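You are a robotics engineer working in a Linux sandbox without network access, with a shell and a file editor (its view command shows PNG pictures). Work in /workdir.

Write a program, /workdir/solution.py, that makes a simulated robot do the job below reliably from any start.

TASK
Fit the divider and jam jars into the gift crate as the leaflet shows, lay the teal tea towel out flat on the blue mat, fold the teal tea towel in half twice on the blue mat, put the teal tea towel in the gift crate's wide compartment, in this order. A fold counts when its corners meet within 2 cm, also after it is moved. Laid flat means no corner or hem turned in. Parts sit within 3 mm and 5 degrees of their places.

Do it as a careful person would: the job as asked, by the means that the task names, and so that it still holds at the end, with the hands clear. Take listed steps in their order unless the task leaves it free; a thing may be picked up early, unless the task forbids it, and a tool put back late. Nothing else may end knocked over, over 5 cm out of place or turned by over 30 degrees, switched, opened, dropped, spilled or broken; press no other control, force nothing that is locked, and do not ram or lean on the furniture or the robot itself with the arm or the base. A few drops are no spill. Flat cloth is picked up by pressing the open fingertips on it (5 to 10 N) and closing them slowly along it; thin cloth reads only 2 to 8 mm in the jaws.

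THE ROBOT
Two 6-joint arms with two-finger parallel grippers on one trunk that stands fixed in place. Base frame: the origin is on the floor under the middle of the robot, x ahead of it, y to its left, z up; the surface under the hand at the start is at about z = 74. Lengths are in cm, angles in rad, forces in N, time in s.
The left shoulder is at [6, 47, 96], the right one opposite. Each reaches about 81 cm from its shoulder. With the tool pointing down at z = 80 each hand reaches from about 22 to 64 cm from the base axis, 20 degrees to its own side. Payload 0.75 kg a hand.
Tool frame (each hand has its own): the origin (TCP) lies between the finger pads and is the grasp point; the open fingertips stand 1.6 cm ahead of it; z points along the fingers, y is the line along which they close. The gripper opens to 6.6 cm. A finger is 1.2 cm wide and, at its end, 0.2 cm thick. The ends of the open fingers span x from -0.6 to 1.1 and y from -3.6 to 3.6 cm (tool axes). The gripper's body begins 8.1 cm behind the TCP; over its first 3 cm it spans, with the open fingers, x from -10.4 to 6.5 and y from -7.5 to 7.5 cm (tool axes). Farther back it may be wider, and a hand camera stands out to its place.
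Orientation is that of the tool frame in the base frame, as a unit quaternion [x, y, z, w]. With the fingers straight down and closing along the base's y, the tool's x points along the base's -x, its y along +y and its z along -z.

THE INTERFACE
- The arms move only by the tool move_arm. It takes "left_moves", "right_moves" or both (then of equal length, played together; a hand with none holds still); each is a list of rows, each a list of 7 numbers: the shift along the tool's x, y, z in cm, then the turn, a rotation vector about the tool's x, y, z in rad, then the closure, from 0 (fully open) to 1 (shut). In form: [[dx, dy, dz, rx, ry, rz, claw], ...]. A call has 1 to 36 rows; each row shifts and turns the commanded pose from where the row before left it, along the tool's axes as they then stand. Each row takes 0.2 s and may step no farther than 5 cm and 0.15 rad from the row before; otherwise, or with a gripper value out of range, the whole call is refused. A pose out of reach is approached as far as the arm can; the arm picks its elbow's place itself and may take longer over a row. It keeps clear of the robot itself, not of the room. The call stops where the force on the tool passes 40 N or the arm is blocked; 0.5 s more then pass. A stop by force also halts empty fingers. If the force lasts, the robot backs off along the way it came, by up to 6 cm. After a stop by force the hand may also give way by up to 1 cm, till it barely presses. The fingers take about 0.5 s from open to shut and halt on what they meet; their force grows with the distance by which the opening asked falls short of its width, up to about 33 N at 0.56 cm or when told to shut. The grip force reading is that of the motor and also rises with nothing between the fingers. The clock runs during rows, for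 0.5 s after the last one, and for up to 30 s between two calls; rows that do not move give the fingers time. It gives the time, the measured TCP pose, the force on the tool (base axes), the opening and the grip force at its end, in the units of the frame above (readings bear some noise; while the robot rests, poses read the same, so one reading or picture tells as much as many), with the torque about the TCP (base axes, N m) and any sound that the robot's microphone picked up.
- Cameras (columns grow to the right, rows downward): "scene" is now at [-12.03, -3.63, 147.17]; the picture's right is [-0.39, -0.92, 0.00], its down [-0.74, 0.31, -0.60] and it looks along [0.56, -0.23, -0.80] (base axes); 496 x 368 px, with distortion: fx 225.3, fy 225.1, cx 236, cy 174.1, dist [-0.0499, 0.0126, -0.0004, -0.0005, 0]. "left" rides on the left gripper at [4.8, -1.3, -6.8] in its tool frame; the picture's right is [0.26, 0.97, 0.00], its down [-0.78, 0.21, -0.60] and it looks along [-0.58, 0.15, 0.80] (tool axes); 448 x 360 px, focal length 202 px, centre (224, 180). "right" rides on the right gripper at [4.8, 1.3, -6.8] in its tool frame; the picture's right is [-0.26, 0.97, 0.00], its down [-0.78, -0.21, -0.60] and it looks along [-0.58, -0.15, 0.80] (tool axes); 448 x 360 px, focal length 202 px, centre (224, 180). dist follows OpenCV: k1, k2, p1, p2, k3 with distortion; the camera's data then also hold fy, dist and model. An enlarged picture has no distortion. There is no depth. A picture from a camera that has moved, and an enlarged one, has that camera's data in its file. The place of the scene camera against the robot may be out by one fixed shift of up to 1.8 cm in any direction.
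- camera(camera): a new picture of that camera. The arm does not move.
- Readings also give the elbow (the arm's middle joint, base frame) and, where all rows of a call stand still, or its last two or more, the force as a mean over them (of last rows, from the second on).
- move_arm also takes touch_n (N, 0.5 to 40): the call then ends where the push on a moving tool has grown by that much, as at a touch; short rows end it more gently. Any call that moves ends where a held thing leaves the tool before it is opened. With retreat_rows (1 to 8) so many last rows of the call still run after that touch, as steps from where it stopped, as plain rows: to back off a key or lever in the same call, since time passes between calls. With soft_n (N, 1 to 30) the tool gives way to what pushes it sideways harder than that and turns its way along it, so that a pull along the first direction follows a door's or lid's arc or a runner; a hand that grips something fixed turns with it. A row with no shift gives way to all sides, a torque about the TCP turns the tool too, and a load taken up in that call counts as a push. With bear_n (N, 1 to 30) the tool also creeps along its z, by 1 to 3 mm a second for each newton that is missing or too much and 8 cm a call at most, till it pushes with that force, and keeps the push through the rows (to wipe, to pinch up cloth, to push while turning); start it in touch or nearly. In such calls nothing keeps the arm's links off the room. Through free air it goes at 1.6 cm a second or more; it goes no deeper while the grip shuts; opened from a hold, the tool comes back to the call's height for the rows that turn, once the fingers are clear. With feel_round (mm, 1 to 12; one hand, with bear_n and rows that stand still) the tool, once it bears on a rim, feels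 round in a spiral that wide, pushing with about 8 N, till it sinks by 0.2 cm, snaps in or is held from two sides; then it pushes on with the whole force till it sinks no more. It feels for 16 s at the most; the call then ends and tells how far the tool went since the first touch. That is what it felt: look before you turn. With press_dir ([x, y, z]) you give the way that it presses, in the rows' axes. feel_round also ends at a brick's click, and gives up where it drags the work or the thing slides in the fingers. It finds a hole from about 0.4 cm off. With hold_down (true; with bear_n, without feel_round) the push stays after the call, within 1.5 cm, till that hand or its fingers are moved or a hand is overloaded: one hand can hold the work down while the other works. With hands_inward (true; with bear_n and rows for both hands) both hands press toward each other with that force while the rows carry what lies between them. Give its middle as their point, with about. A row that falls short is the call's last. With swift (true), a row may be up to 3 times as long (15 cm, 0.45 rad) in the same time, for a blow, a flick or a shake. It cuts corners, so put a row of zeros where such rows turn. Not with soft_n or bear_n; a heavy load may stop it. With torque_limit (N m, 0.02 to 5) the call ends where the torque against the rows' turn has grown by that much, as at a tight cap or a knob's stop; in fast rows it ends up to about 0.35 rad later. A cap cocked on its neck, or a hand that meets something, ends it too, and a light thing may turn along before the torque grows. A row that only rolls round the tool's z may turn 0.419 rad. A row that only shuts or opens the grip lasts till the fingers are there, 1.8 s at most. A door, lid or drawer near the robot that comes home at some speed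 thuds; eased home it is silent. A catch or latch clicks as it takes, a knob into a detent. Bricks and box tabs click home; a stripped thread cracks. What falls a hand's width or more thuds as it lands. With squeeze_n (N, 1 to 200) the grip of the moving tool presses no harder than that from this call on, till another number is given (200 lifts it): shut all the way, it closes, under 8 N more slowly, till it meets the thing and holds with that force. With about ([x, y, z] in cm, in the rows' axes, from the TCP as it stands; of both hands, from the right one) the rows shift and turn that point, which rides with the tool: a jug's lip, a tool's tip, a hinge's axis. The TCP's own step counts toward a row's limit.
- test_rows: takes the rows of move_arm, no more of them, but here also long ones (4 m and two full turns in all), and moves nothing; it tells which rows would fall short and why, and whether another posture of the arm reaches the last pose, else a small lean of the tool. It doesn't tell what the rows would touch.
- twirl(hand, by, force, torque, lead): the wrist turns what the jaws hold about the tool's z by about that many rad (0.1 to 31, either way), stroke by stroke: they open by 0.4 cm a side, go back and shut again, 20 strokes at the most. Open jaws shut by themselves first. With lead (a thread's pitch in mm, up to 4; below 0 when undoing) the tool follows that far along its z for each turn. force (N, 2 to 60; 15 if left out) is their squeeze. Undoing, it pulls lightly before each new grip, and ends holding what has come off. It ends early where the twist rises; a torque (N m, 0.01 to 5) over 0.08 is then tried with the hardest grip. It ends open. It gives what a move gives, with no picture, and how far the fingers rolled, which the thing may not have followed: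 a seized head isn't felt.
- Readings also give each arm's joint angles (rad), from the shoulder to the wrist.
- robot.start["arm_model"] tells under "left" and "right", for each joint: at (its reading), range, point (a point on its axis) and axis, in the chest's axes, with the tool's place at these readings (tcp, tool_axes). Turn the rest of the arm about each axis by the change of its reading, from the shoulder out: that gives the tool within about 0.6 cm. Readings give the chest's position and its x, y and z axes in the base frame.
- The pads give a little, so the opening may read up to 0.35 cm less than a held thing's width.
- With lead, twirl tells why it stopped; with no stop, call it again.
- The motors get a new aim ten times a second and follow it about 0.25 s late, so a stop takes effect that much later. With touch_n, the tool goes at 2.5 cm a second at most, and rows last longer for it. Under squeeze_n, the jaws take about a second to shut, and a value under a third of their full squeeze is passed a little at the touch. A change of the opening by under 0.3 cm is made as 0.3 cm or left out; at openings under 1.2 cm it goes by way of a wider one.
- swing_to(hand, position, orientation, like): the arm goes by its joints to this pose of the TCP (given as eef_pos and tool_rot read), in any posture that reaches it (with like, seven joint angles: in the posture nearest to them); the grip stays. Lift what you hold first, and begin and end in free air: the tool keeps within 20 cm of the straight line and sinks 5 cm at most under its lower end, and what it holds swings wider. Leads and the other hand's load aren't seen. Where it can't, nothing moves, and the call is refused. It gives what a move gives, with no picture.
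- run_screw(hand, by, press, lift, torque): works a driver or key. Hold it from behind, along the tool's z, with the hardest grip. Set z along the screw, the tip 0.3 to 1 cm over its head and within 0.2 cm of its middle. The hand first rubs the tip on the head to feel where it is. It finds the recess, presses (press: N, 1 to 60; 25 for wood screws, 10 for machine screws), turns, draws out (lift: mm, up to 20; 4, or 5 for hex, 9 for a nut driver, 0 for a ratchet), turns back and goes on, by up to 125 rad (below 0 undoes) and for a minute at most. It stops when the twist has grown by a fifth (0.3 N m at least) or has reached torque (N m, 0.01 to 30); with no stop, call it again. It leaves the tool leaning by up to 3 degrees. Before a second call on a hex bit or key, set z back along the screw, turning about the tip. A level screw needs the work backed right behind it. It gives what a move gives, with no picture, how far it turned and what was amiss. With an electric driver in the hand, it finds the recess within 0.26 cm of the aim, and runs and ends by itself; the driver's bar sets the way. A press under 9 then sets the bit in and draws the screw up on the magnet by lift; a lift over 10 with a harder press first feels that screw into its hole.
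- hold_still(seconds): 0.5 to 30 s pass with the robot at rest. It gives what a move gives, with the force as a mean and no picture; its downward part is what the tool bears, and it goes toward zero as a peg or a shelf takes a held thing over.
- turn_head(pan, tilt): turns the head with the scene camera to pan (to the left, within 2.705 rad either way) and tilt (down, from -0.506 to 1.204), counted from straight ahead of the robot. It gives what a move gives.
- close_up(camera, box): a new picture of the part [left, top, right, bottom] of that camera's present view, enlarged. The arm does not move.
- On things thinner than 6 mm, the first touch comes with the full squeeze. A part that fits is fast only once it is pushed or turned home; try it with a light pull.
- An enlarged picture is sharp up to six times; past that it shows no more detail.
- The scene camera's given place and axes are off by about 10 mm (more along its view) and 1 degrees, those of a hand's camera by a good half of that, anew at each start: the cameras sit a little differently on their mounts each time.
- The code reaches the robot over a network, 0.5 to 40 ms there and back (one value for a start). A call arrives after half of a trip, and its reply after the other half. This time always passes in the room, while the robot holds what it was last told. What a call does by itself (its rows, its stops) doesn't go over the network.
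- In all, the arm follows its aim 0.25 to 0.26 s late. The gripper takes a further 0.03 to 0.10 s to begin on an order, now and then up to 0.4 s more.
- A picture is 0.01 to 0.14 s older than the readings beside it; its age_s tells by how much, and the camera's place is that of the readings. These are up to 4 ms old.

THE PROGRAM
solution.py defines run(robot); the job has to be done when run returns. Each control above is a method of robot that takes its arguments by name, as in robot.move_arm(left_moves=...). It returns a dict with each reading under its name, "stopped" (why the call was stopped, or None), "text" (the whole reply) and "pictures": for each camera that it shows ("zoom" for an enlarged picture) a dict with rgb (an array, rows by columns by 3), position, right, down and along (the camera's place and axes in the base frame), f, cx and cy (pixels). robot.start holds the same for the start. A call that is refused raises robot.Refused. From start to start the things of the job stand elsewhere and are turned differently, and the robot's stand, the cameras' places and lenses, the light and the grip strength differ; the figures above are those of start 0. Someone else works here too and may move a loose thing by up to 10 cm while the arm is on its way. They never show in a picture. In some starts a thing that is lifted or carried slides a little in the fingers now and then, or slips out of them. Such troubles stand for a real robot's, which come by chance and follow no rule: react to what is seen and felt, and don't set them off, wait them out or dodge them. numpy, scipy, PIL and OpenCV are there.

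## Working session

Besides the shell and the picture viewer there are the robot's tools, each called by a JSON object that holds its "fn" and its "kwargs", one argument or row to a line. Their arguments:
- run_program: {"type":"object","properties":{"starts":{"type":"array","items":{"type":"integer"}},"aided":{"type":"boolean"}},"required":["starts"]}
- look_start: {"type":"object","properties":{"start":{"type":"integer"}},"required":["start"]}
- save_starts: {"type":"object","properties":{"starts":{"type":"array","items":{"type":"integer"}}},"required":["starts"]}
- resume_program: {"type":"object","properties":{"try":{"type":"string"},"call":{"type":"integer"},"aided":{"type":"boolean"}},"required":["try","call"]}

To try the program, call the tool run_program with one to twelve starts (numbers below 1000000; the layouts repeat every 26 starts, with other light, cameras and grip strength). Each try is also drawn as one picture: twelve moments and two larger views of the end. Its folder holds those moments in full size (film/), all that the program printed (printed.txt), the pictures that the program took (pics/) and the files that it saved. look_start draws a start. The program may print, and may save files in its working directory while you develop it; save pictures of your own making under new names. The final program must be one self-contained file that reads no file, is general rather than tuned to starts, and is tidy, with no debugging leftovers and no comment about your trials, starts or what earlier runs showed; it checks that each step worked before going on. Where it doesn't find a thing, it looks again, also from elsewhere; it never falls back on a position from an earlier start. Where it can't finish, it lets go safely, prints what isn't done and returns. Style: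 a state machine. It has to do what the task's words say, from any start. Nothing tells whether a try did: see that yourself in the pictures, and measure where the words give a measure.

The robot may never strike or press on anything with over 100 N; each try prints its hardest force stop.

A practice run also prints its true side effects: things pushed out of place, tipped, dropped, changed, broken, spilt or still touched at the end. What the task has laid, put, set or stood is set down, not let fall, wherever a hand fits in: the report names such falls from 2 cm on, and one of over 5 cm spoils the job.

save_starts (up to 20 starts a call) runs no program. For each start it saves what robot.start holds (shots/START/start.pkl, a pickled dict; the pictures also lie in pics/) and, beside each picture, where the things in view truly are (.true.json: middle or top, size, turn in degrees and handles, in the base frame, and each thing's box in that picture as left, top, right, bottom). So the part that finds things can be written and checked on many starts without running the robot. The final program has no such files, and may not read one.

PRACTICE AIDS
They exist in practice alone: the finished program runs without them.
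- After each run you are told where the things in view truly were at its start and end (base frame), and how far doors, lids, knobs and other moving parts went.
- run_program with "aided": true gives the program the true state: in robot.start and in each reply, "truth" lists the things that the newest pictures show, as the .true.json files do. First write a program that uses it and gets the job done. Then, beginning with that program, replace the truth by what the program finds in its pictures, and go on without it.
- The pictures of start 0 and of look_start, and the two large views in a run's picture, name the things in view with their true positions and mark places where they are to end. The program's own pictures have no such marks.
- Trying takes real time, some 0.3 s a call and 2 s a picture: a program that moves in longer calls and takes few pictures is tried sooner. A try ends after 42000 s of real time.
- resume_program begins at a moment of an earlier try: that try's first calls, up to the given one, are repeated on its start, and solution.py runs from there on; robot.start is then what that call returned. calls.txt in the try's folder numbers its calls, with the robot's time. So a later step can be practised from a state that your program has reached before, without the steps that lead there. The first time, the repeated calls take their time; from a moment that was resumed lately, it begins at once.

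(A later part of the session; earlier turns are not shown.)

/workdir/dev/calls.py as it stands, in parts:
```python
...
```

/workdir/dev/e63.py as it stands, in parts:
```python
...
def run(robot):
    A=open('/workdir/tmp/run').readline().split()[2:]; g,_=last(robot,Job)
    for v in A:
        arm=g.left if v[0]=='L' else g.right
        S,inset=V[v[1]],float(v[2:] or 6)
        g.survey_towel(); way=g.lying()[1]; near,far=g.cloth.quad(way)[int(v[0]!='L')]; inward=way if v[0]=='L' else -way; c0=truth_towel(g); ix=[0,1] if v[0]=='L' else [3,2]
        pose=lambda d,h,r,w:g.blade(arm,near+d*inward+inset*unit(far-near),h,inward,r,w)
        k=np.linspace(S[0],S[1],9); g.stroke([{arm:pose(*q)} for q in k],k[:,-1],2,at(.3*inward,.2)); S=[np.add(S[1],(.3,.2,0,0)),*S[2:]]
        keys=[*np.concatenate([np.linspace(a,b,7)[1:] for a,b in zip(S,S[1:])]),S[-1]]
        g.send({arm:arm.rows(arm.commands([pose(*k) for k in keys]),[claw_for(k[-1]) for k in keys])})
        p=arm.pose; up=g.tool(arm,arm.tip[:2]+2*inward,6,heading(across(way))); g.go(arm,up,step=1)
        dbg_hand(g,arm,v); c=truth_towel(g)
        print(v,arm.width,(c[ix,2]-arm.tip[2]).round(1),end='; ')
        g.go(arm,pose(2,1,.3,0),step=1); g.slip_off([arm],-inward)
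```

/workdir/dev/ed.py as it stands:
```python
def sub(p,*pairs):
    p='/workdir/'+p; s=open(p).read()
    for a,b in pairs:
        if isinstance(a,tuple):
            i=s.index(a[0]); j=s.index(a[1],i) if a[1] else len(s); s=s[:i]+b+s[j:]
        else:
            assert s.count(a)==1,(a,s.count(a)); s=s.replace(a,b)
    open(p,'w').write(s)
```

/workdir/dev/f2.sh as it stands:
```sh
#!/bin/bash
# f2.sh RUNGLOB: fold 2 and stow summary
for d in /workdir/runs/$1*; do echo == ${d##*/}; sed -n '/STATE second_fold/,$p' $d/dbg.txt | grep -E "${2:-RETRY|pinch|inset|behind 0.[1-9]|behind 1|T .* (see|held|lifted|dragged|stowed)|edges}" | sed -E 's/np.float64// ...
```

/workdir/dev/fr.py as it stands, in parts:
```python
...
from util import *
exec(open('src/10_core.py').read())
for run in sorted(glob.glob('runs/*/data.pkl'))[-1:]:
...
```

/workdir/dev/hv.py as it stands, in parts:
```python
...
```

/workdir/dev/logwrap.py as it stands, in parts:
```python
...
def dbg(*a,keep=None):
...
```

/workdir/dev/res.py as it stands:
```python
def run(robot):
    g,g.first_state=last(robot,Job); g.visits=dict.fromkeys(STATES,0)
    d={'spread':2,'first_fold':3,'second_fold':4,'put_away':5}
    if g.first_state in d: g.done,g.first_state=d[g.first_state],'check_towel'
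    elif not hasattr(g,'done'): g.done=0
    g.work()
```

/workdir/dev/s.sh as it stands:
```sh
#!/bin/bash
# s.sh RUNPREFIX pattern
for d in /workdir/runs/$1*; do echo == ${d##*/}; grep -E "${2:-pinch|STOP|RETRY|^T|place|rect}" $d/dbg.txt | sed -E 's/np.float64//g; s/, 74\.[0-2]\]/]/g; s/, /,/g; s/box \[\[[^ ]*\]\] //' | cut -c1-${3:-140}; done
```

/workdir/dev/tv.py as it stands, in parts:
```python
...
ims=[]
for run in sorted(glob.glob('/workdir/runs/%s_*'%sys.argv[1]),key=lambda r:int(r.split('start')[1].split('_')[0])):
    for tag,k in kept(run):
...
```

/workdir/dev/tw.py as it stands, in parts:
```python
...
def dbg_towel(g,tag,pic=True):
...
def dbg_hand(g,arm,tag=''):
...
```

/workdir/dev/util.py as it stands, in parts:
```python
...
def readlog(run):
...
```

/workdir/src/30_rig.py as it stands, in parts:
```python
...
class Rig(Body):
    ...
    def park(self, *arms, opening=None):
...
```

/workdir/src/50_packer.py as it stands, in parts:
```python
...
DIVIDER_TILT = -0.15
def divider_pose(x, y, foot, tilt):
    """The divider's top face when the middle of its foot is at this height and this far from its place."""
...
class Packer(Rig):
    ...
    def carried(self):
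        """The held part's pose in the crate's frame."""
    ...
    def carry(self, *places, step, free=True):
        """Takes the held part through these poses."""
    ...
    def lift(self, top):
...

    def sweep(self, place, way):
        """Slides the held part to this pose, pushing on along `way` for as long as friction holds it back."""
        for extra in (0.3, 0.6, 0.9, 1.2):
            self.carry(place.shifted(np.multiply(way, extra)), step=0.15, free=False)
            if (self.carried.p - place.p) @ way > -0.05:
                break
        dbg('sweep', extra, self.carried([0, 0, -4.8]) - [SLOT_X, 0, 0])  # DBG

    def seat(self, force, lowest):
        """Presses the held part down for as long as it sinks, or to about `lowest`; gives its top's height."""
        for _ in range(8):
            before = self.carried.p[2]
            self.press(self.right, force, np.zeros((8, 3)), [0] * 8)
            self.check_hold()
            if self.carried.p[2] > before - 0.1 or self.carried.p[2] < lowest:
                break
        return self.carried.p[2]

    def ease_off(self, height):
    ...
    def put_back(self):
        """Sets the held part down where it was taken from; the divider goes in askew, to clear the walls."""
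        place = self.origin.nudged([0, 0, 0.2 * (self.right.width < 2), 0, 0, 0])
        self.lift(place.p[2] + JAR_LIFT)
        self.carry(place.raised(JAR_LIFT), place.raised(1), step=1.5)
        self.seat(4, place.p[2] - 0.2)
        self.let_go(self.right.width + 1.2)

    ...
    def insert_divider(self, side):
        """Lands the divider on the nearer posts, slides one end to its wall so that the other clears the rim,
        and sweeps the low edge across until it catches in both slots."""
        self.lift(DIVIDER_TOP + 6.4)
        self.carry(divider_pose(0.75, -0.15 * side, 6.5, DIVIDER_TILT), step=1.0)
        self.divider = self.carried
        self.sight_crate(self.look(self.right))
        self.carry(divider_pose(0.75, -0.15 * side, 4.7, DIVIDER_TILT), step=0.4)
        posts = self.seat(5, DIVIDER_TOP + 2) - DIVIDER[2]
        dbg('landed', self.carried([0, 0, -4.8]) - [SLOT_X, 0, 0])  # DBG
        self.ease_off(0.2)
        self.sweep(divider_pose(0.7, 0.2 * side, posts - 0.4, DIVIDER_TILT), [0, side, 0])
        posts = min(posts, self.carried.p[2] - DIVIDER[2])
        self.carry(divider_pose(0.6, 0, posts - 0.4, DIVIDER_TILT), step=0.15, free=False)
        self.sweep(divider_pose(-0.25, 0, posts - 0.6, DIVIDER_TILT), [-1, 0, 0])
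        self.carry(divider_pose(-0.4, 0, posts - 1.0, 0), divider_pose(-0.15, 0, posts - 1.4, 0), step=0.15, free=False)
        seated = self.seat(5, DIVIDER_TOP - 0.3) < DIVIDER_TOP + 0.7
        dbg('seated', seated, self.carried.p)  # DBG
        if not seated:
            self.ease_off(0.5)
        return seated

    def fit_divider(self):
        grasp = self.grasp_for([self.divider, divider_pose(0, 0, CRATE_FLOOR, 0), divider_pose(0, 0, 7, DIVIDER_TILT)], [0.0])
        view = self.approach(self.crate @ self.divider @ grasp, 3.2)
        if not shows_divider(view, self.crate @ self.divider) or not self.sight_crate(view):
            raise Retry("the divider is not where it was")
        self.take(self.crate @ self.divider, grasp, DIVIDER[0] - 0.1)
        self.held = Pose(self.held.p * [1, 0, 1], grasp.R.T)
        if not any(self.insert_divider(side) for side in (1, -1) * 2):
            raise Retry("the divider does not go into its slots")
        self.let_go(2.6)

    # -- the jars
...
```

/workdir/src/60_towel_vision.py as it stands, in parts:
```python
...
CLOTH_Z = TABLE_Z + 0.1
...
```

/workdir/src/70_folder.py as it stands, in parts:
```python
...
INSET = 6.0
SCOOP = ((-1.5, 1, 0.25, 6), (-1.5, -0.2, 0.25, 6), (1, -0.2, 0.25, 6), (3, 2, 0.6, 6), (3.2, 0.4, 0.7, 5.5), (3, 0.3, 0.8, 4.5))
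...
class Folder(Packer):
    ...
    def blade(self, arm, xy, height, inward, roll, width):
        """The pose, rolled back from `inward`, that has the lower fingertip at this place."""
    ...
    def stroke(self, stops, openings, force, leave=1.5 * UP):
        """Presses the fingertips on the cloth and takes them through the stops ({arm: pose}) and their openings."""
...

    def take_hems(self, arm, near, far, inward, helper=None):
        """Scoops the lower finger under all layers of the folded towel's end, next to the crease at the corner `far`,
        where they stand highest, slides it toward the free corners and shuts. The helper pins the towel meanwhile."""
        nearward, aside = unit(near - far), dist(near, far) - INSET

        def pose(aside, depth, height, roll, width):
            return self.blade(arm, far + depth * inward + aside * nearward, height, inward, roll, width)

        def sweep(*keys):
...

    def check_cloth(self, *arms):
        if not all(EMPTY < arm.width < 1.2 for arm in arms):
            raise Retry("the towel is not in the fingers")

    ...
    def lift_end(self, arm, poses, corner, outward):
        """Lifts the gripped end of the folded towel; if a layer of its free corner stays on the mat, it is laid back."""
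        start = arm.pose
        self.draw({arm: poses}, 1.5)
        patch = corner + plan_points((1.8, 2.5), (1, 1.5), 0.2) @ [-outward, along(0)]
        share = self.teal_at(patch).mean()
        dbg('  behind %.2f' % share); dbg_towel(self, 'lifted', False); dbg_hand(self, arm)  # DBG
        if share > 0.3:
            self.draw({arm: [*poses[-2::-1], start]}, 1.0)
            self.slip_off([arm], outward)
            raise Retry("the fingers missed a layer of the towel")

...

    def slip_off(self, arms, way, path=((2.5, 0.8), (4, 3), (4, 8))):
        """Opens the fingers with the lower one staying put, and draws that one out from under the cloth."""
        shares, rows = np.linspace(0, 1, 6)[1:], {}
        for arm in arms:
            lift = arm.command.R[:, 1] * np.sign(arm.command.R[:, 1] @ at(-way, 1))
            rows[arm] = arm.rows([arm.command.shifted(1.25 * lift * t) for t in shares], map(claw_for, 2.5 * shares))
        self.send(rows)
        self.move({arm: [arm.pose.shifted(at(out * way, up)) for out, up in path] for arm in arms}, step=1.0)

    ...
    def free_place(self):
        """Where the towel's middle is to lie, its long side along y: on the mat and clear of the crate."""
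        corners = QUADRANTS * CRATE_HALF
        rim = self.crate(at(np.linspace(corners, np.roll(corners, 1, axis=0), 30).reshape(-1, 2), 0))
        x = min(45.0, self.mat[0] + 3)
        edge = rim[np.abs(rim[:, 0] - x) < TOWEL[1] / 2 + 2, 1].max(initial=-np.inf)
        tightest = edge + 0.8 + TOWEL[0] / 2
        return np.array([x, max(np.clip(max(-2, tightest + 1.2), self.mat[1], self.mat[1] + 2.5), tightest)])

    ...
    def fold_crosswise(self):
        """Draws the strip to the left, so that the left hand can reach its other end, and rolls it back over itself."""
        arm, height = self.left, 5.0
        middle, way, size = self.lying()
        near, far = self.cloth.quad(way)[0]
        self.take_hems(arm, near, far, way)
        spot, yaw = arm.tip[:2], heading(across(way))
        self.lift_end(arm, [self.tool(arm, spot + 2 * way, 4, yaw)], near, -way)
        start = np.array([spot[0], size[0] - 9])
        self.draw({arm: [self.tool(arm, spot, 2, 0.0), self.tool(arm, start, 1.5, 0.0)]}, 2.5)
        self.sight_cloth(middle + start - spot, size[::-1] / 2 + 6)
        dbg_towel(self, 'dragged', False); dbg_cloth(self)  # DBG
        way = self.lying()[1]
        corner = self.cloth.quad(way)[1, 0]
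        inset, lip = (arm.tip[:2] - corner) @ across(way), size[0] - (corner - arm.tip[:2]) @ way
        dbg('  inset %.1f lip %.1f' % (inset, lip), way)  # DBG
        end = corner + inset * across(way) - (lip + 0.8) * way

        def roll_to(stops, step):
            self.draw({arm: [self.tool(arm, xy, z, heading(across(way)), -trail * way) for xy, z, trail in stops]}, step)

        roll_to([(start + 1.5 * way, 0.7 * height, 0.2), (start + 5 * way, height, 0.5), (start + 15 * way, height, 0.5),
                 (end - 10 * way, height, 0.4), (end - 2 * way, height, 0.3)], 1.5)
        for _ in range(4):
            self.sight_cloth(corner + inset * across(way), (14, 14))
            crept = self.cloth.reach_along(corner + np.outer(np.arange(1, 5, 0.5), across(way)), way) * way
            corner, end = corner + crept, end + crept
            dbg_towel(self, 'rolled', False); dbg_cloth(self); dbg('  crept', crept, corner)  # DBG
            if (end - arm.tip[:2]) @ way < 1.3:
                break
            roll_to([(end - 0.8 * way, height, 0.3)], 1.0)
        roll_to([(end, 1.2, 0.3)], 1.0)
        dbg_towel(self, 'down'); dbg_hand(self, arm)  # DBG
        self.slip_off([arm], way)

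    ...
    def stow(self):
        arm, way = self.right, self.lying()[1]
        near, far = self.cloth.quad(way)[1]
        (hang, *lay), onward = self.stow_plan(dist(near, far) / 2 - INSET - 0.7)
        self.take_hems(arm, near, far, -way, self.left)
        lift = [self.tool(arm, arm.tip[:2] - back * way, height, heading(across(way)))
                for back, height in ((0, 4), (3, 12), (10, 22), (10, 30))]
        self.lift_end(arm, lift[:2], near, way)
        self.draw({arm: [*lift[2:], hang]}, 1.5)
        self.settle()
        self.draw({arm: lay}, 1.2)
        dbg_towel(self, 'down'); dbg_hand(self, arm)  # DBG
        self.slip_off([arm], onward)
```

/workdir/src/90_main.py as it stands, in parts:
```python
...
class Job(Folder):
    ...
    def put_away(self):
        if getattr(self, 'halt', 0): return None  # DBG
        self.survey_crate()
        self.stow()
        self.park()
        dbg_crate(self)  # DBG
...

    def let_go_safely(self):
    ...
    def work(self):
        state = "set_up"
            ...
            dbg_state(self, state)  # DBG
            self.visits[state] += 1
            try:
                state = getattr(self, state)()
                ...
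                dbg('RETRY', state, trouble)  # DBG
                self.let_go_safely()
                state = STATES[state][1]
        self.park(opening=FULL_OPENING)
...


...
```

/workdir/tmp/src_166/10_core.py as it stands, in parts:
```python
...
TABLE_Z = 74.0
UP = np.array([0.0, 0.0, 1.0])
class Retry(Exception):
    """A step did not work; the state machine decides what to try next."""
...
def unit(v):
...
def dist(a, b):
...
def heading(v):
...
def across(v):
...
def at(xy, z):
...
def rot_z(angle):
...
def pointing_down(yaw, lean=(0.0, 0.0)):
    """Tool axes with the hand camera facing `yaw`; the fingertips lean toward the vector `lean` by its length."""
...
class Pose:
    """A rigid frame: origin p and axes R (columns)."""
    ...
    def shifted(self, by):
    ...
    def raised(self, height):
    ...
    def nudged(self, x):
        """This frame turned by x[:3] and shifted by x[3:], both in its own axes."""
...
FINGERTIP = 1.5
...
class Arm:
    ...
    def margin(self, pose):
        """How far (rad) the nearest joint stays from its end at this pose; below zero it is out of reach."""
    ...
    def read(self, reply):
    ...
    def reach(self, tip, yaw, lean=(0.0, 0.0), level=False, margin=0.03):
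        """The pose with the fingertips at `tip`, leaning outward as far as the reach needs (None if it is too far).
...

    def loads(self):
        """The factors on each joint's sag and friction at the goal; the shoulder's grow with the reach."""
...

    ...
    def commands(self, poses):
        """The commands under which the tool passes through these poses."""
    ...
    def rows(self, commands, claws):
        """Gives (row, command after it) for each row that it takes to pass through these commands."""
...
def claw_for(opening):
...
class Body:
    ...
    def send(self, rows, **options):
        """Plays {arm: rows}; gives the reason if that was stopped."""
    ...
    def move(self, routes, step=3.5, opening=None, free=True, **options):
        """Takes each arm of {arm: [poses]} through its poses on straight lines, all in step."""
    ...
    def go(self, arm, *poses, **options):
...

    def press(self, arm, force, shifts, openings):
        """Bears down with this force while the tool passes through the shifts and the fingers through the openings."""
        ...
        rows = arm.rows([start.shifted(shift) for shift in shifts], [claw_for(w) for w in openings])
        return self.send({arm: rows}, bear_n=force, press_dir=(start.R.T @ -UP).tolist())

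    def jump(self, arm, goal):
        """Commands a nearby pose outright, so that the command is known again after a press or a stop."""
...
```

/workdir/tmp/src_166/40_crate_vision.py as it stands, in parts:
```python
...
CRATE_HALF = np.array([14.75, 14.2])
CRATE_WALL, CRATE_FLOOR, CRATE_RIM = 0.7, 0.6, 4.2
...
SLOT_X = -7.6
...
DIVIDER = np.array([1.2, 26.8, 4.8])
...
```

View /workdir/tmp/m.png

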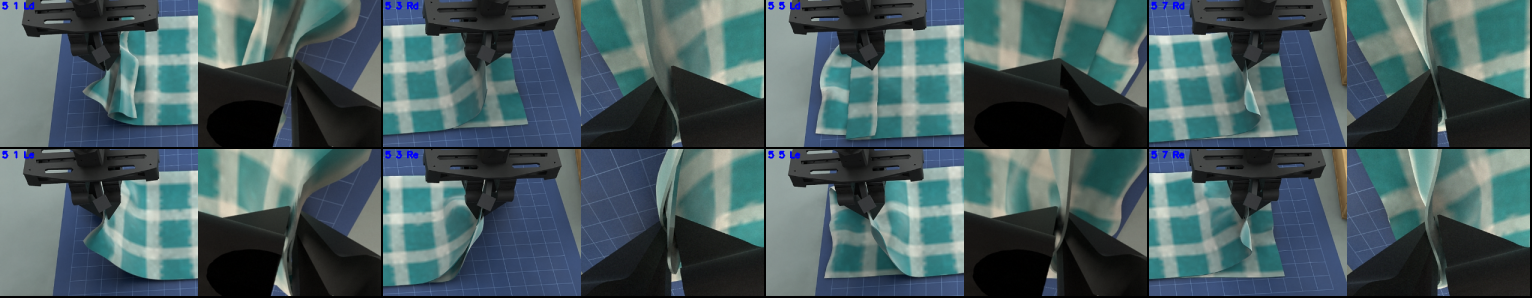

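```bash
cd /workdir && python3 - <<'EOF'
exec(open('/workdir/dev/ed.py').read())
sub('src/70_folder.py',
(("SCOOP = ","\n"),"SCOOP = ((1.3, 0.2, 0.25, 6), (3, 2, 0.6, 6), (3.2, 0.4, 0.7, 5.5), (3, 0.3, 0.8, 4.5))"),
(("    def take_hems(self","    def check_cloth(self"),'''    def pin(self, arm, spot, away):
        """Holds the cloth down with the shut fingers, the hand leaning back toward `away` and its own shoulder."""
        leans = [-0.8 * unit(away + share * unit(arm.shoulder[:2] - spot)) for share in (0, 0.5, 1, 2, 10)]
        axes = [pointing_down(heading(across(lean) * np.sign(across(lean)[0])), lean) for lean in leans]
        pose = max((Pose(at(spot, CLOTH_Z) - FINGERTIP * R[:, 2], R) for R in axes), key=lambda pose: min(arm.margin(pose), 0.3))
        if arm.margin(pose) < 0.02:
            raise Retry("the towel is out of reach")
        self.go(arm, pose.shifted(at(8 * away, 9)), pose.raised(3), opening=0)
        self.go(arm, pose.raised(1.2), step=0.6)
        self.press(arm, 3, np.zeros((8, 3)), [0] * 8, hold_down=True)
        dbg('pinch pin', arm.tip - at(spot, TABLE_Z), 'margin %.2f' % arm.margin(pose))  # DBG

    def unpin(self, arm, away):
        self.go(arm, arm.pose.raised(3), arm.pose.shifted(at(15 * away, 12)), step=1.5, free=False)
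        self.jump(arm, arm.pose)
        self.park(arm)

    def take_hems(self, arm, helper, near, far, inward):
        """Scoops the lower finger under all layers of the folded towel's end, next to the crease at the corner `far`,
        where they stand highest, slides it toward the free corners and shuts. The helper pins the towel meanwhile."""
        nearward, aside = unit(near - far), dist(near, far) - INSET

        def pose(aside, depth, height, roll, width):
            return self.blade(arm, far + depth * inward + aside * nearward, height, inward, roll, width)

        def sweep(*keys):
            keys = [*np.concatenate([np.linspace(a, b, 7)[1:] for a, b in zip(keys, keys[1:])]), keys[-1]]
            self.send({arm: arm.rows(arm.commands([pose(*key) for key in keys]), [claw_for(key[-1]) for key in keys])})

        scoop, bite = [(1.5, *key) for key in SCOOP], (aside, 3.7, 0.3, 0.8, 4.5)
        self.stroke([{arm: pose(1.5, depth, 0, 0.25, 6)} for depth in np.linspace(-1.2, 1, 9)], [6] * 9, 2, at(0.3 * inward, 0.2))
        sweep(*scoop)
        dbg_hand(self, arm, 'scooped')  # DBG
        self.pin(helper, far + 8.5 * inward + 2.5 * nearward, inward)
        sweep(*np.linspace(scoop[-1], (aside, *SCOOP[-1]), 3), bite)
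        sweep(bite, (aside, 3.7, 0.6, 0.8, 0))
        dbg('pinch', arm.width, arm.tip); dbg_hand(self, arm, 'shut'); dbg_towel(self, 'held', False)  # DBG
        self.unpin(helper, inward)
        self.check_cloth(arm)

'''),
("self.take_hems(arm, near, far, -way, self.left)","self.take_hems(arm, self.left, near, far, -way)"),
("self.take_hems(arm, near, far, way)","self.take_hems(arm, self.right, near, far, way)"),
("self.mat[1], self.mat[1] + 2.5)","self.mat[1] - 2.5, self.mat[1] + 2.5)"),
)
sub('src/10_core.py',("def press(self, arm, force, shifts, openings):","def press(self, arm, force, shifts, openings, **options):"),
("press_dir=(start.R.T @ -UP).tolist())","press_dir=(start.R.T @ -UP).tolist(), **options)"))
sub('src/90_main.py',("                self.let_go_safely()\n","                if getattr(self, 'once', 0): return  # DBG\n                self.let_go_safely()\n"))
sub('dev/res.py',("    g.work()","    g.once='once' in A; g.halt='halt' in A; g.work()"),("    g,g.first_state","    A=open('/workdir/tmp/run').readline().split()[2:]\n    g,g.first_state"))
EOF
bash dev/mk.sh res dev/tw.py; printf "168_start5 260 once\n" > tmp/run
```

```text
(no output)
```

{"fn": "resume_program", "kwargs": {
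  "try": "168_start5",
  "call": 260,
  "aided": true
}}

```text
start 5: the program ran to its end; ended at 519 s after 84 calls; force stops 0; side effects: none; picture: runs/182_start5/film.png
truly, at the start (base frame, cm): crate divider middle [48.3, -49.6, 77.0], turned -99.0 degrees; strawberry jam jar middle [50.9, -62.0, 78.0], turned -99.0 degrees; quince jam jar middle [56.1, -56.3, 78.0], turned -99.0 degrees; gooseberry jam jar middle [42.0, -60.6, 78.0], turned -99.0 degrees; rhubarb jam jar middle [38.8, -53.5, 78.0], turned -99.0 degrees; blackberry jam jar middle [47.5, -54.9, 78.0], turned -99.0 degrees; teal tea towel middle [44.6, 22.6, 75.5], its own corners [[52.3, 6.1, 74.1], [65.0, 17.6, 74.1], [25.3, 25.0, 74.1], [32.0, 13.9, 74.1]], 37% lying open; blue mat top [45.0, -7.0, 74.0], turned -90.0 degrees; gift crate's wide compartment top [47.3, -55.6, 74.6], turned -99.0 degrees; gift crate middle [47.9, -52.1, 76.1], turned -99.0 degrees
truly, at the end (base frame, cm): crate divider middle [49.2, -44.4, 77.0], turned -99.0 degrees; strawberry jam jar middle [39.4, -39.2, 78.0], turned -99.0 degrees; quince jam jar middle [44.5, -40.1, 78.0], turned -99.0 degrees; gooseberry jam jar middle [49.9, -40.9, 78.0], turned -100.0 degrees; rhubarb jam jar middle [55.1, -41.9, 78.0], turned -99.0 degrees; blackberry jam jar middle [60.3, -42.6, 78.0], turned -100.0 degrees; teal tea towel middle [47.1, -55.3, 74.9], its own corners [[37.8, -46.8, 75.2], [37.4, -46.8, 75.0], [36.9, -46.4, 74.8], [37.2, -45.8, 74.7]], 26% lying open; blue mat top [45.0, -7.0, 74.0], turned -90.0 degrees; gift crate's wide compartment top [47.5, -55.4, 74.6], turned -99.0 degrees; gift crate middle [48.0, -51.9, 76.1], turned -99.0 degrees
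Done.
```

```bash
cd /workdir && bash dev/f2.sh 182; python3 dev/hv.py 182 3 0.75
```

```text
== 182_start5
pinch left 6.01 [-0.04  0.55  0.2 ] lean 0.25
pinch pin [-0.06  0.44  0.54] margin 0.14
pinch 0.25 [35.79 14.03 75.23]
held w 0.25 0.0 [[30.1,18.0,74.7],[30.3,18.2,75.2],[29.8,-27.0],[29.7,-27.2]] gaps [0.6,0.3]
lifted w 0.22 0.0 [[30.1,14.7,80.5],[30.0,14.0,81.1],[29.8,-27.0],[29.7,-27.2]] gaps [0.9,0.3]
dragged w 0.22 0.0 [[30.0,39.0,78.0],[30.1,38.7,78.4],[29.0,-3.5],[28.8,-3.7]] gaps [0.5,0.3]
  inset 6.2 lip 5.6 [-0.02 -1.  ]
see w 2.48 0.0 [[29.1,-1.9,74.7],[29.5,-2.5,74.5],[29.0,-3.1],[28.9,-3.4]] gaps [0.7,0.4,1.6,0.8,1.3,1.2]
  edges [16.2 17.6] [22.4 21.8] 0.9
pinch right 6.01 [ 0.43 -0.08  0.24] lean 0.25
pinch pin [ 0.13 -0.45  0.65] margin 0.33
pinch 0.47 [34.97  1.01 75.28]
held w 0.0 0.47 [[29.4,-1.1,77.0],[29.7,-1.4,77.0],[29.6,-2.4,76.5],[30.1,-3.3]] gaps [0.4,2.5,3.6,1.1,1.4,3.4]
lifted w 0.0 0.36 [[29.3,4.8,88.7],[29.6,4.4,88.8],[29.3,4.0,89.0],[28.9,4.1,87.4]] gaps [0.5,1.7,1.5,0.5,0.9,1.6]
stowed w 0.0 2.52 [[37.8,-46.8,75.2],[37.4,-46.8,75.0],[36.9,-46.4,74.8],[37.2,-45.8,74.7]] gaps [0.4,0.7,1.3,0.7,1.1,1.1]
```

View /workdir/tmp/m.png

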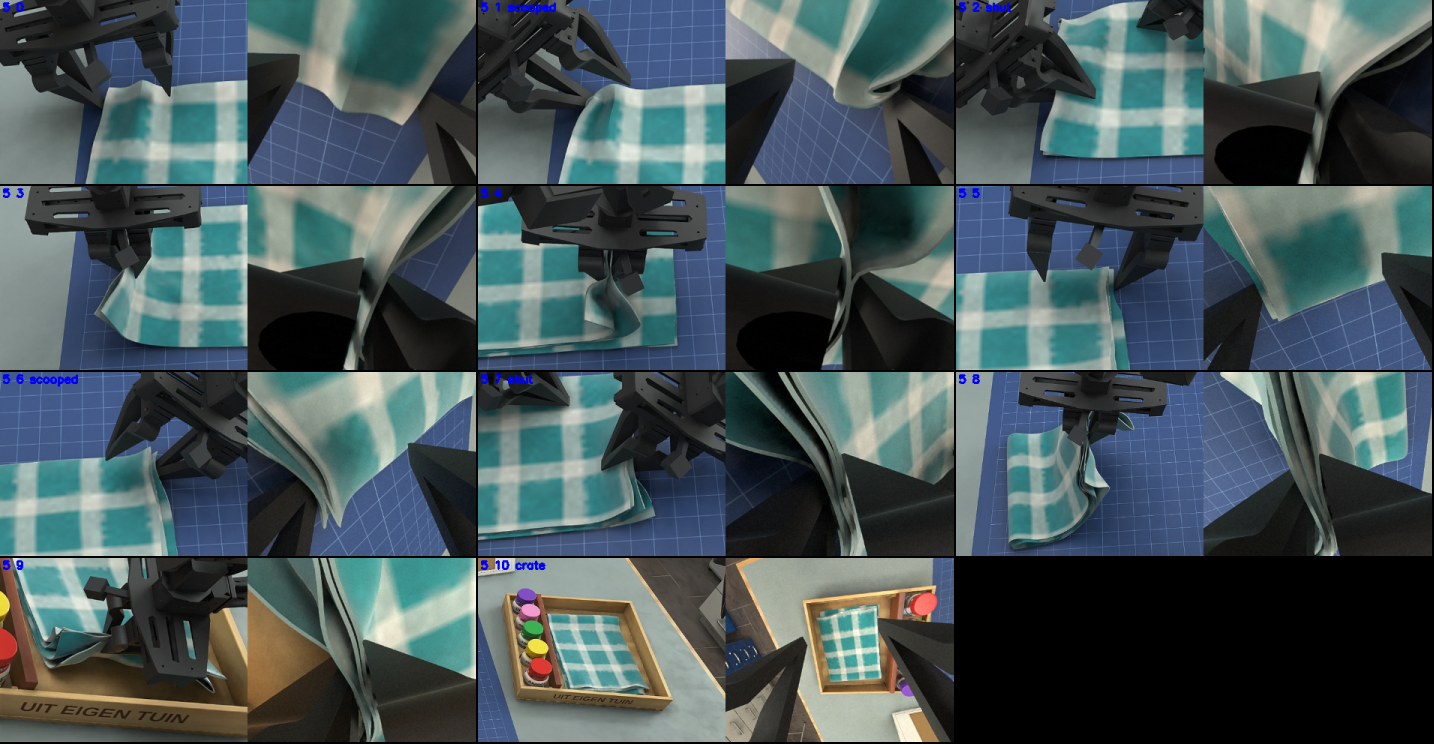

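```bash
cd /workdir && python3 - <<'EOF'
exec(open('/workdir/dev/ed.py').read())
sub('src/70_folder.py',
("(lip + 0.8) * way","(lip - 0.2) * way"),
("def slip_off(self, arms, way, path=((2.5, 0.8), (4, 3), (4, 8))):","def slip_off(self, arms, way, length=4.0):"),
("        self.move({arm: [arm.pose.shifted(at(out * way, up)) for out, up in path] for arm in arms}, step=1.0)",
 "        path = [at(out * way, up) for out, up in ((length - 1.5, 0.8), (length, 3), (length, 8))]\n        self.move({arm: [arm.within_reach(arm.pose.shifted(shift)) for shift in path] for arm in arms}, step=1.0)"),
("self.slip_off([arm], way)","self.slip_off([arm], way, 5.5)"),
("self.slip_off([arm], outward)","self.slip_off([arm], outward, 5.5)"))
sub('src/10_core.py',("    def loads(self):",'''    def within_reach(self, pose):
        """This pose or, if the arm cannot take it, one that leans differently about the fingertips."""
        return pose if self.margin(pose) > 0 else self.reach(pose(FINGERTIP * UP), heading(-pose.R[:, 0])) or pose

    def loads(self):'''))
EOF
sed -n '/STATE place_divider/,$p' runs/168_start8/dbg.txt | grep -v SNAP | head -48 | cut -c1-100; for s in 0 1 2 3 4 5 6 7 10 11 12; do grep -E 'landed|sweep|seated' runs/168_start$s/dbg.txt | tr -s ' ' | tr '\n' ' '; echo; done
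```

```text
STATE place_divider 47
crate 1.00 [-0.21  0.05  0.23]
take 1.12 [ 0.05 -0.07 -0.13] None
crate 0.97 [-0.01 -0.01 -0.02]
landed [ 0.6  -0.02  4.12]
sweep 1.2 [0.47 0.12 4.1 ]
sweep 0.6 [-0.05  0.02  2.6 ]
seated False [-7.71 -0.15  7.23]
crate 1.00 [-0.02  0.   -0.  ]
landed [0.61 0.32 2.57]
sweep 1.2 [0.52 0.16 2.56]
sweep 0.3 [-0.32  0.06  2.56]
seated False [-7.94 -0.    7.27]
crate 1.00 [-0.25 -0.07  0.02]
landed [ 0.05 -0.01  2.51]
sweep 0.3 [0.74 0.42 2.56]
sweep 0.3 [-0.27  0.24  2.51]
seated False [-7.81  0.22  7.23]
crate 1.00 [-0.14 -0.   -0.  ]
landed [0.77 0.23 2.53]
sweep 1.2 [0.25 0.14 2.49]
sweep 0.3 [-0.36  0.14  2.49]
seated False [-8.    0.08  7.21]
RETRY place_divider the divider does not go into its slots
STATE check_crate 120
crate 0.99 [-0. -0. -0.]
STATE place_divider 123
crate 1.00 [-0.21  0.03  0.23]
take 1.12 [0.02 0.11 0.08] None
crate 1.00 [-0.03 -0.03  0.  ]
landed [ 0.57 -0.09  4.06]
sweep 1.2 [0.46 0.06 4.05]
sweep 0.3 [-0.34 -0.05  3.62]
seated False [-7.86 -0.24  7.76]
crate 1.00 [-0.01  0.03 -0.01]
landed [0.73 0.14 2.54]
sweep 1.2 [0.35 0.15 2.49]
sweep 0.3 [-0.31  0.08  2.5 ]
seated False [-7.95  0.04  7.2 ]
crate 1.00 [-0.23 -0.06  0.  ]
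landed [0.18 0.06 2.47]
sweep 0.3 [0.5  0.33 2.5 ]
sweep 0.3 [-0.23  0.19  2.45]
seated False [-7.83  0.16  7.18]
crate 0.99 [-0.15 -0.01 -0.03]
landed [0.66 0.18 2.51]
sweep 1.2 [ 0.1  -0.01  2.48]
sweep 0.3 [-0.3   0.    2.47]
landed [ 0.61 -0.08 3.78] sweep 1.2 [ 0.68 -0.03 3.79] sweep 0.6 [-0.24 0.02 2.77] seated True [-7.9 0.05 5.36] 
landed [ 0.99 -0.04 3.82] sweep 0.6 [1.07 0.2 3.61] sweep 0.6 [-0.24 0.02 3.17] seated True [-7.72 -0.07 4.96] 
landed [ 0.88 -0.07 3.97] sweep 0.6 [1.08 0.19 3.75] sweep 0.6 [-0.46 -0.18 3.4 ] seated True [-7.69 -0.15 5.28] 
landed [ 0.75 -0.18 4. ] sweep 0.3 [0.66 0.17 3.75] sweep 0.9 [-0.27 0.13 2.72] seated True [-7.88 0.26 5.27] 
landed [ 0.65 -0.09 3.57] sweep 0.3 [0.65 0.09 3.26] sweep 0.9 [-0.14 -0.17 2.23] seated True [-7.84 -0.2 4.78] 
landed [ 0.74 -0.1 3.94] sweep 0.3 [0.77 0.13 3.67] sweep 1.2 [-0.09 0.2 2.71] seated True [-7.75 0.04 5.17] 
landed [ 0.9 -0.24 4.11] sweep 0.6 [0.61 0.16 3.86] sweep 0.6 [-0.17 0.12 3.06] seated True [-7.7 -0.05 5.3 ] 
landed [0.68 0.12 4.01] sweep 0.3 [0.7 0.35 3.97] sweep 1.2 [-0.1 0.17 3.49] seated True [-7.62 -0.31 5.28] 
landed [ 0.64 -0.07 3.79] sweep 0.9 [0.83 0.09 3.84] sweep 0.6 [-0.11 0.06 2.83] seated True [-7.8 -0.16 5.4 ] 
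landed [ 0.63 -0.17 3.96] sweep 0.6 [0.78 0.1 3.73] sweep 0.9 [-0.32 -0.01 2.67] seated True [-7.99 -0.07 5.23] 
landed [ 0.68 -0.15 3.79] sweep 0.6 [0.54 0.35 3.67] sweep 1.2 [0.03 0.28 2.69] seated True [-7.61 -0.12 5.25] 
```

```bash
cd /workdir && ls runs/168_start8/film | head -20 | tr '\n' ' '; ls runs/168_start8/pics | awk -F_ '{print $1"_"$2}' | grep png | sed -n 22,50p | tr '\n' ' '; python3 dev/calls.py 168_start8 54 72 right | cut -c1-130
```

```text
00_0s.png 01_19s.png 02_45s.png 03_63s.png 04_93s.png 05_120s.png 06_152s.png 07_193s.png 08_245s.png 09_288s.png 10_361s.png 11_453s.png 049_right.png 051_right.png 055_zoom.png 057_zoom.png 058_zoom.png 061_right.png 068_right.png 089_right.png 108_right.png 123_right.png 149_zoom.png 150_zoom.png 153_right.png 159_right.png 178_right.png 196_right.png 211_right.png 233_zoom.png 234_zoom.png 236_right.png 239_zoom.png 240_zoom.png 242_right.png 244_zoom.png 245_zoom.png 247_right.png 250_zoom.png 251_zoom.png 253_right.png 54 move_ {'right_': 6} 87.4 [54.69, -43.67, 85.03] 1.12 30.9 [-19.4, -1.8, -0.6]  
56 move_ {'right_': 5} 89.0 [54.82, -43.64, 83.29] 1.12 31.2 [-1.6, -0.9, 3.7]  
57 move_ {'right_': 8, 'bear_n': 5} 91.2 [55.0, -43.58, 82.76] 1.12 30.9 [8.3, 1.4, 10.6]  
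58 move_ {'right_': 8, 'bear_n': 5} 93.3 [55.0, -43.57, 82.76] 1.12 30.7 [6.4, 0.4, 8.6]  
59 swing {'hand': 'right'} 94.0 [55.0, -43.56, 82.76] 1.12 31.8 [-2.9, 0.3, -4.0]  
60 move_ {'right_': 5} 95.6 [54.95, -43.58, 82.75] 1.12 31.3 [20.7, 5.2, 4.2]  
61 move_ {'right_': 7} 97.5 [55.01, -43.6, 82.74] 1.12 31.5 [-14.8, 4.2, 12.3]  
62 move_ {'right_': 8} 99.6 [55.09, -43.63, 82.73] 1.12 30.8 [-18.9, 4.4, 10.4]  
63 move_ {'right_': 10} 102.1 [55.11, -43.75, 82.72] 1.12 31.1 [-0.7, 6.0, 13.8]  
64 move_ {'right_': 4} 103.4 [55.16, -43.74, 82.74] 1.12 31.2 [-13.7, -1.9, 11.1]  
65 move_ {'right_': 9} 105.8 [55.66, -43.56, 81.54] 1.12 31.0 [-24.6, -2.9, 2.9]  
66 move_ {'right_': 7} 107.8 [55.84, -43.51, 81.24] 1.12 31.3 [-15.4, -1.7, 4.7]  
67 move_ {'right_': 25} 113.3 [54.84, -43.26, 81.1] 1.12 30.8 [19.6, 2.9, -2.7]  
68 move_ {'right_': 8, 'bear_n': 5} 115.4 [54.97, -43.24, 81.05] 1.12 30.7 [7.5, 0.4, 12.2]  
69 swing {'hand': 'right'} 116.2 [54.88, -43.23, 81.11] 1.12 31.1 [-4.2, -1.5, -7.5]  
70 move_ {'right_': 4} 117.5 [54.62, -43.22, 85.11] 1.12 31.2 [-2.6, -0.6, -8.8]  
71 move_ {'right_': 3} 118.6 [54.85, -43.85, 85.16] 1.12 31.0 [-19.8, -1.3, -1.0]  
```

```bash
cd /workdir && python3 -c "
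import cv2,numpy as np
ims=[cv2.resize(cv2.imread('runs/168_start8/pics/%s.png'%n),(448,360)) for n in ('068_right','089_right','108_right','150_zoom','178_right','234_zoom')]
cv2.imwrite('tmp/m.png',np.vstack([np.hstack(ims[:3]),np.hstack(ims[3:])]))"; python3 - <<'EOF'
import sys; sys.path.insert(0,'/workdir/dev')
from util import readlog
L=readlog('/workdir/runs/168_start8')
for i,(n,k,r,t) in enumerate(L):
    if 50<i<125 and r.get('pictures') and r.get('truth'):
        print(i,[(t['name'][-7:],{a:b for a,b in t.items() if a in('middle','tilt','tipped','tilt_deg')}) for t in r['truth'] if t['name'] in('crate divider','gift crate')],r.get('right_eef_pos'))
EOF
```

```text
55 [('divider', {'tilt': 8}), ('t crate', {'tilt': 0})] None
72 [('divider', {'tilt': 12}), ('t crate', {'tilt': 0})] None
87 [('divider', {'tilt': 13}), ('t crate', {'tilt': 0})] None
100 [('divider', {'tilt': 12}), ('t crate', {'tilt': 0})] None
122 [('divider', {'tilt': 0}), ('t crate', {'tilt': 0})] None
123 [('divider', {'tilt': 0}), ('t crate', {'tilt': 0})] None
```

View /workdir/tmp/m.png

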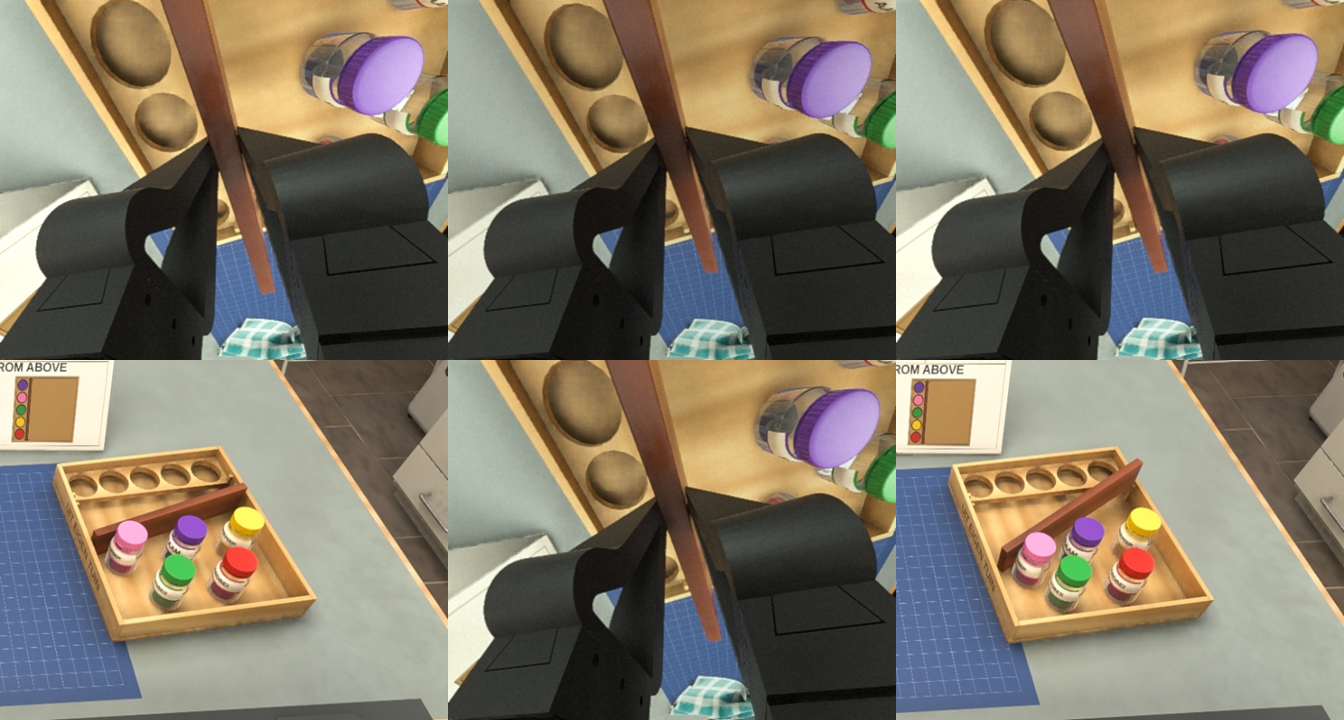

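```bash
cd /workdir && python3 - <<'EOF'
exec(open('/workdir/dev/ed.py').read())
sub('src/50_packer.py',
(("    def sweep(self, place, way):","    def seat(self"),'''    def sweep(self, place, way):
        """Slides the held part to this pose, pushing on along `way` while friction holds it back; gives the last aim."""
        for extra in (0.3, 0.6, 0.9, 1.2):
            aim = place.shifted(np.multiply(way, extra))
            self.carry(aim, step=0.15, free=False)
            if (self.carried.p - place.p) @ way > -0.05:
                break
        dbg('sweep', extra, self.carried([0, 0, -4.8]) - [SLOT_X, 0, 0], self.right.force)  # DBG
        return aim

'''),
("""        self.sweep(divider_pose(0.7, 0.2 * side, posts - 0.4, DIVIDER_TILT), [0, side, 0])
""","""        aim = self.sweep(divider_pose(0.7, 0.3 * side, posts - 0.05, DIVIDER_TILT), [0, side, 0])
        self.carry(aim.raised(-0.4), step=0.15, free=False)
        dbg('sweep drop %.2f' % (posts - self.carried.p[2] + DIVIDER[2]))  # DBG
"""),
("""        if not seated:
            self.ease_off(0.5)
        return seated
""",'''        if not seated:
            self.ease_off(0.5)
            self.level_divider()
        return seated

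    def level_divider(self):
        """Presses the divider on the crate's end wall, which levels it if it has turned in the fingers."""
        ledge = divider_pose(CRATE_WALL / 2 - CRATE_HALF[0] - SLOT_X, 0, CRATE_RIM, 0)
        self.lift(ledge.p[2] + 3.5)
        self.carry(ledge.raised(3.5), step=1.0)
        self.carry(ledge.raised(0.6), step=0.4, free=False)
        self.seat(5, ledge.p[2] - 0.5)
        dbg('levelled', self.carried.p - ledge.p)  # DBG
        self.ease_off(0.5)
'''),
("        place = self.origin.nudged([0, 0, 0.2 * (self.right.width < 2), 0, 0, 0])\n","        place = self.origin if self.right.width > 2 else Pose(self.origin.p * [1, 0, 1], rot_z(0.2))\n"),
("for side in (1, -1) * 2):","for side in getattr(self, 'sides', (1, -1) * 2)):"),
)
sub('dev/res.py',("g.work()","[exec(a,globals(),dict(g=g)) for a in A if '=' in a]; g.work()"))
sub('src/90_main.py',("            self.visits[state] += 1\n","            if state == getattr(self, 'until', 0): return  # DBG\n            self.visits[state] += 1\n"),("        if getattr(self, 'halt', 0): return None  # DBG\n",""))
EOF
bash dev/s.sh 168_start10 'STATE spread|T .* (see|hang|laid)' 130 | sed -E 's/top .* open [0-9.]+ //; s/gaps.*//; s/ w [0-9.]+ [0-9.]+//'; python3 - <<'EOF'
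import re
s=open('/workdir/dev/tv.py').read().replace("'/workdir/runs/%s_*'%sys.argv[1]","'/workdir/runs/'+sys.argv[1]+'_*'*('start' not in sys.argv[1])"); open('/workdir/dev/tv.py','w').write(s)
EOF
python3 dev/tv.py 168_start10 4 0.8; bash dev/mk.sh res dev/tw.py; printf "168_start8 47 g.until='place_jars'\n168_start8 47 g.until='place_jars' g.sides=(-3.,1,-1)\n" > tmp/run
```

```text
== 168_start10
T 182 see [[47.5,5.0],[62.6,13.2],[25.8,29.9],[29.7,17.5]] 
STATE spread 182
T 193 see [[47.7,4.9],[62.5,13.4],[24.7,32.3],[31.4,1.8]] 
STATE spread 193
T 217 hang [[24.4,19.8,103.4],[24.7,19.0,76.6],[17.5,-18.6,78.2],[23.7,-21.6,105.2]] 
T 219 laid [[56.5,19.8],[26.5,20.4],[26.1,-24.9],[55.1,-21.8,74.6]] 
T 233 see [[62.1,19.4],[28.7,21.3],[26.3,-24.0],[56.4,-22.0]] 
STATE spread 233
T 249 hang [[64.5,19.9,76.3],[62.8,19.5,102.4],[63.3,-25.8,103.0],[62.5,-23.9,78.1]] 
T 251 laid [[60.7,20.3],[31.4,19.7],[31.6,-25.9],[58.0,-21.9]] 
T 265 see [[60.1,20.0],[26.5,19.4],[26.3,-25.5],[56.5,-22.5]] 
STATE spread 265
T 281 hang [[65.0,19.8,76.4],[62.4,19.7,102.5],[62.7,-25.6,103.0],[62.9,-24.0,78.4]] 
T 283 laid [[60.9,20.3],[31.8,19.5],[32.0,-25.6],[58.3,-21.9]] 
T 297 see [[60.3,20.2],[26.6,19.1],[26.7,-25.5],[57.0,-22.3]] 
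STATE spread 297
T 313 hang [[64.9,19.9,76.7],[62.4,19.5,102.7],[63.3,-25.8,103.0],[63.0,-24.0,78.3]] 
T 315 laid [[60.9,20.0],[31.6,19.7],[32.0,-25.9],[57.9,-22.2]] 
T 329 see [[60.1,20.2],[26.4,19.5],[26.7,-25.8],[56.9,-22.4]] 
STATE spread 329
T 345 hang [[64.5,20.2,76.7],[62.3,19.7,102.7],[62.3,-25.6,102.9],[62.4,-23.7,78.2]] 
T 347 laid [[60.9,20.3],[31.8,19.7],[32.0,-25.8],[58.2,-21.9]] 
T 361 see [[60.4,20.1],[26.8,19.4],[26.7,-25.7],[56.9,-22.4]] 
```

View /workdir/tmp/m.png

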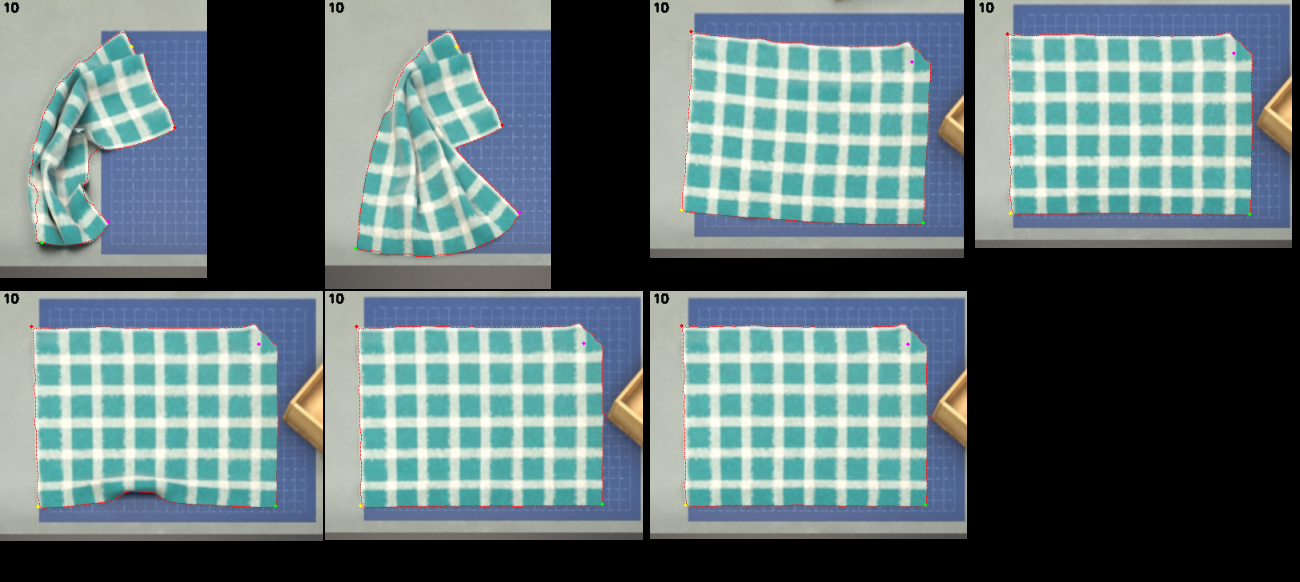

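{"fn": "resume_program", "kwargs": {
  "try": "168_start8",
  "call": 47,
  "aided": true
}}

```text
start 8: the program ran to its end; ended at 161 s after 49 calls; force stops 0; side effects: none; picture: runs/183_start8/film.png
truly, at the start (base frame, cm): crate divider middle [49.7, -43.9, 77.0], turned -175.0 degrees; strawberry jam jar middle [38.3, -49.3, 78.0], turned -175.0 degrees; quince jam jar middle [45.1, -53.1, 78.0], turned -175.0 degrees; gooseberry jam jar middle [37.6, -40.4, 78.0], turned -175.0 degrees; rhubarb jam jar middle [43.7, -35.6, 78.0], turned -175.0 degrees; blackberry jam jar middle [44.4, -44.3, 78.0], turned -175.0 degrees; teal tea towel middle [45.0, 18.0, 75.5], its own corners [[56.9, 4.2, 74.1], [66.0, 18.7, 74.1], [25.8, 15.1, 74.1], [35.2, 6.3, 74.1]], 37% lying open; blue mat top [45.0, -7.0, 74.0], turned -90.0 degrees; gift crate middle [47.2, -44.1, 76.1], turned -175.0 degrees
truly, at the end (base frame, cm): crate divider middle [55.6, -43.8, 77.0], turned -176.0 degrees; strawberry jam jar middle [38.9, -49.4, 78.0], turned -176.0 degrees; quince jam jar middle [45.7, -53.2, 78.0], turned -176.0 degrees; gooseberry jam jar middle [38.3, -40.5, 78.0], turned -176.0 degrees; rhubarb jam jar middle [44.4, -35.7, 78.0], turned -176.0 degrees; blackberry jam jar middle [45.1, -44.5, 78.0], turned -176.0 degrees; teal tea towel middle [45.0, 18.0, 75.5], its own corners [[56.9, 4.2, 74.1], [66.0, 18.7, 74.1], [25.8, 15.1, 74.1], [35.2, 6.3, 74.1]], 37% lying open; blue mat top [45.0, -7.0, 74.0], turned -90.0 degrees; gift crate's wide compartment top [44.3, -44.5, 74.6], turned -176.0 degrees; gift crate middle [47.9, -44.3, 76.1], turned -176.0 degrees
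```

```bash
cd /workdir && bash dev/s.sh 183 'landed|sweep|seated|levelled'
```

```text
== 183_start8
landed [0.34 0.05 4.06]
sweep 0.9 [0.88 0.9  3.49] [-12.3  -1.1   4. ]
sweep drop 0.97
sweep 0.3 [-0.15  0.2   2.51] [-27.4  -3.4  13.5]
seated False [-7.76  0.18  7.23]
levelled [-0.2   0.02  0.01]
landed [0.74 0.08 4.03]
sweep 0.3 [ 0.48 -0.33  4.08] [-4.  -0.5  2.2]
sweep drop 0.25
sweep 0.3 [-0.19 -0.15  3.2 ] [-28.6  -0.3   4.4]
seated True [-8.22  0.2   5.4 ]
```

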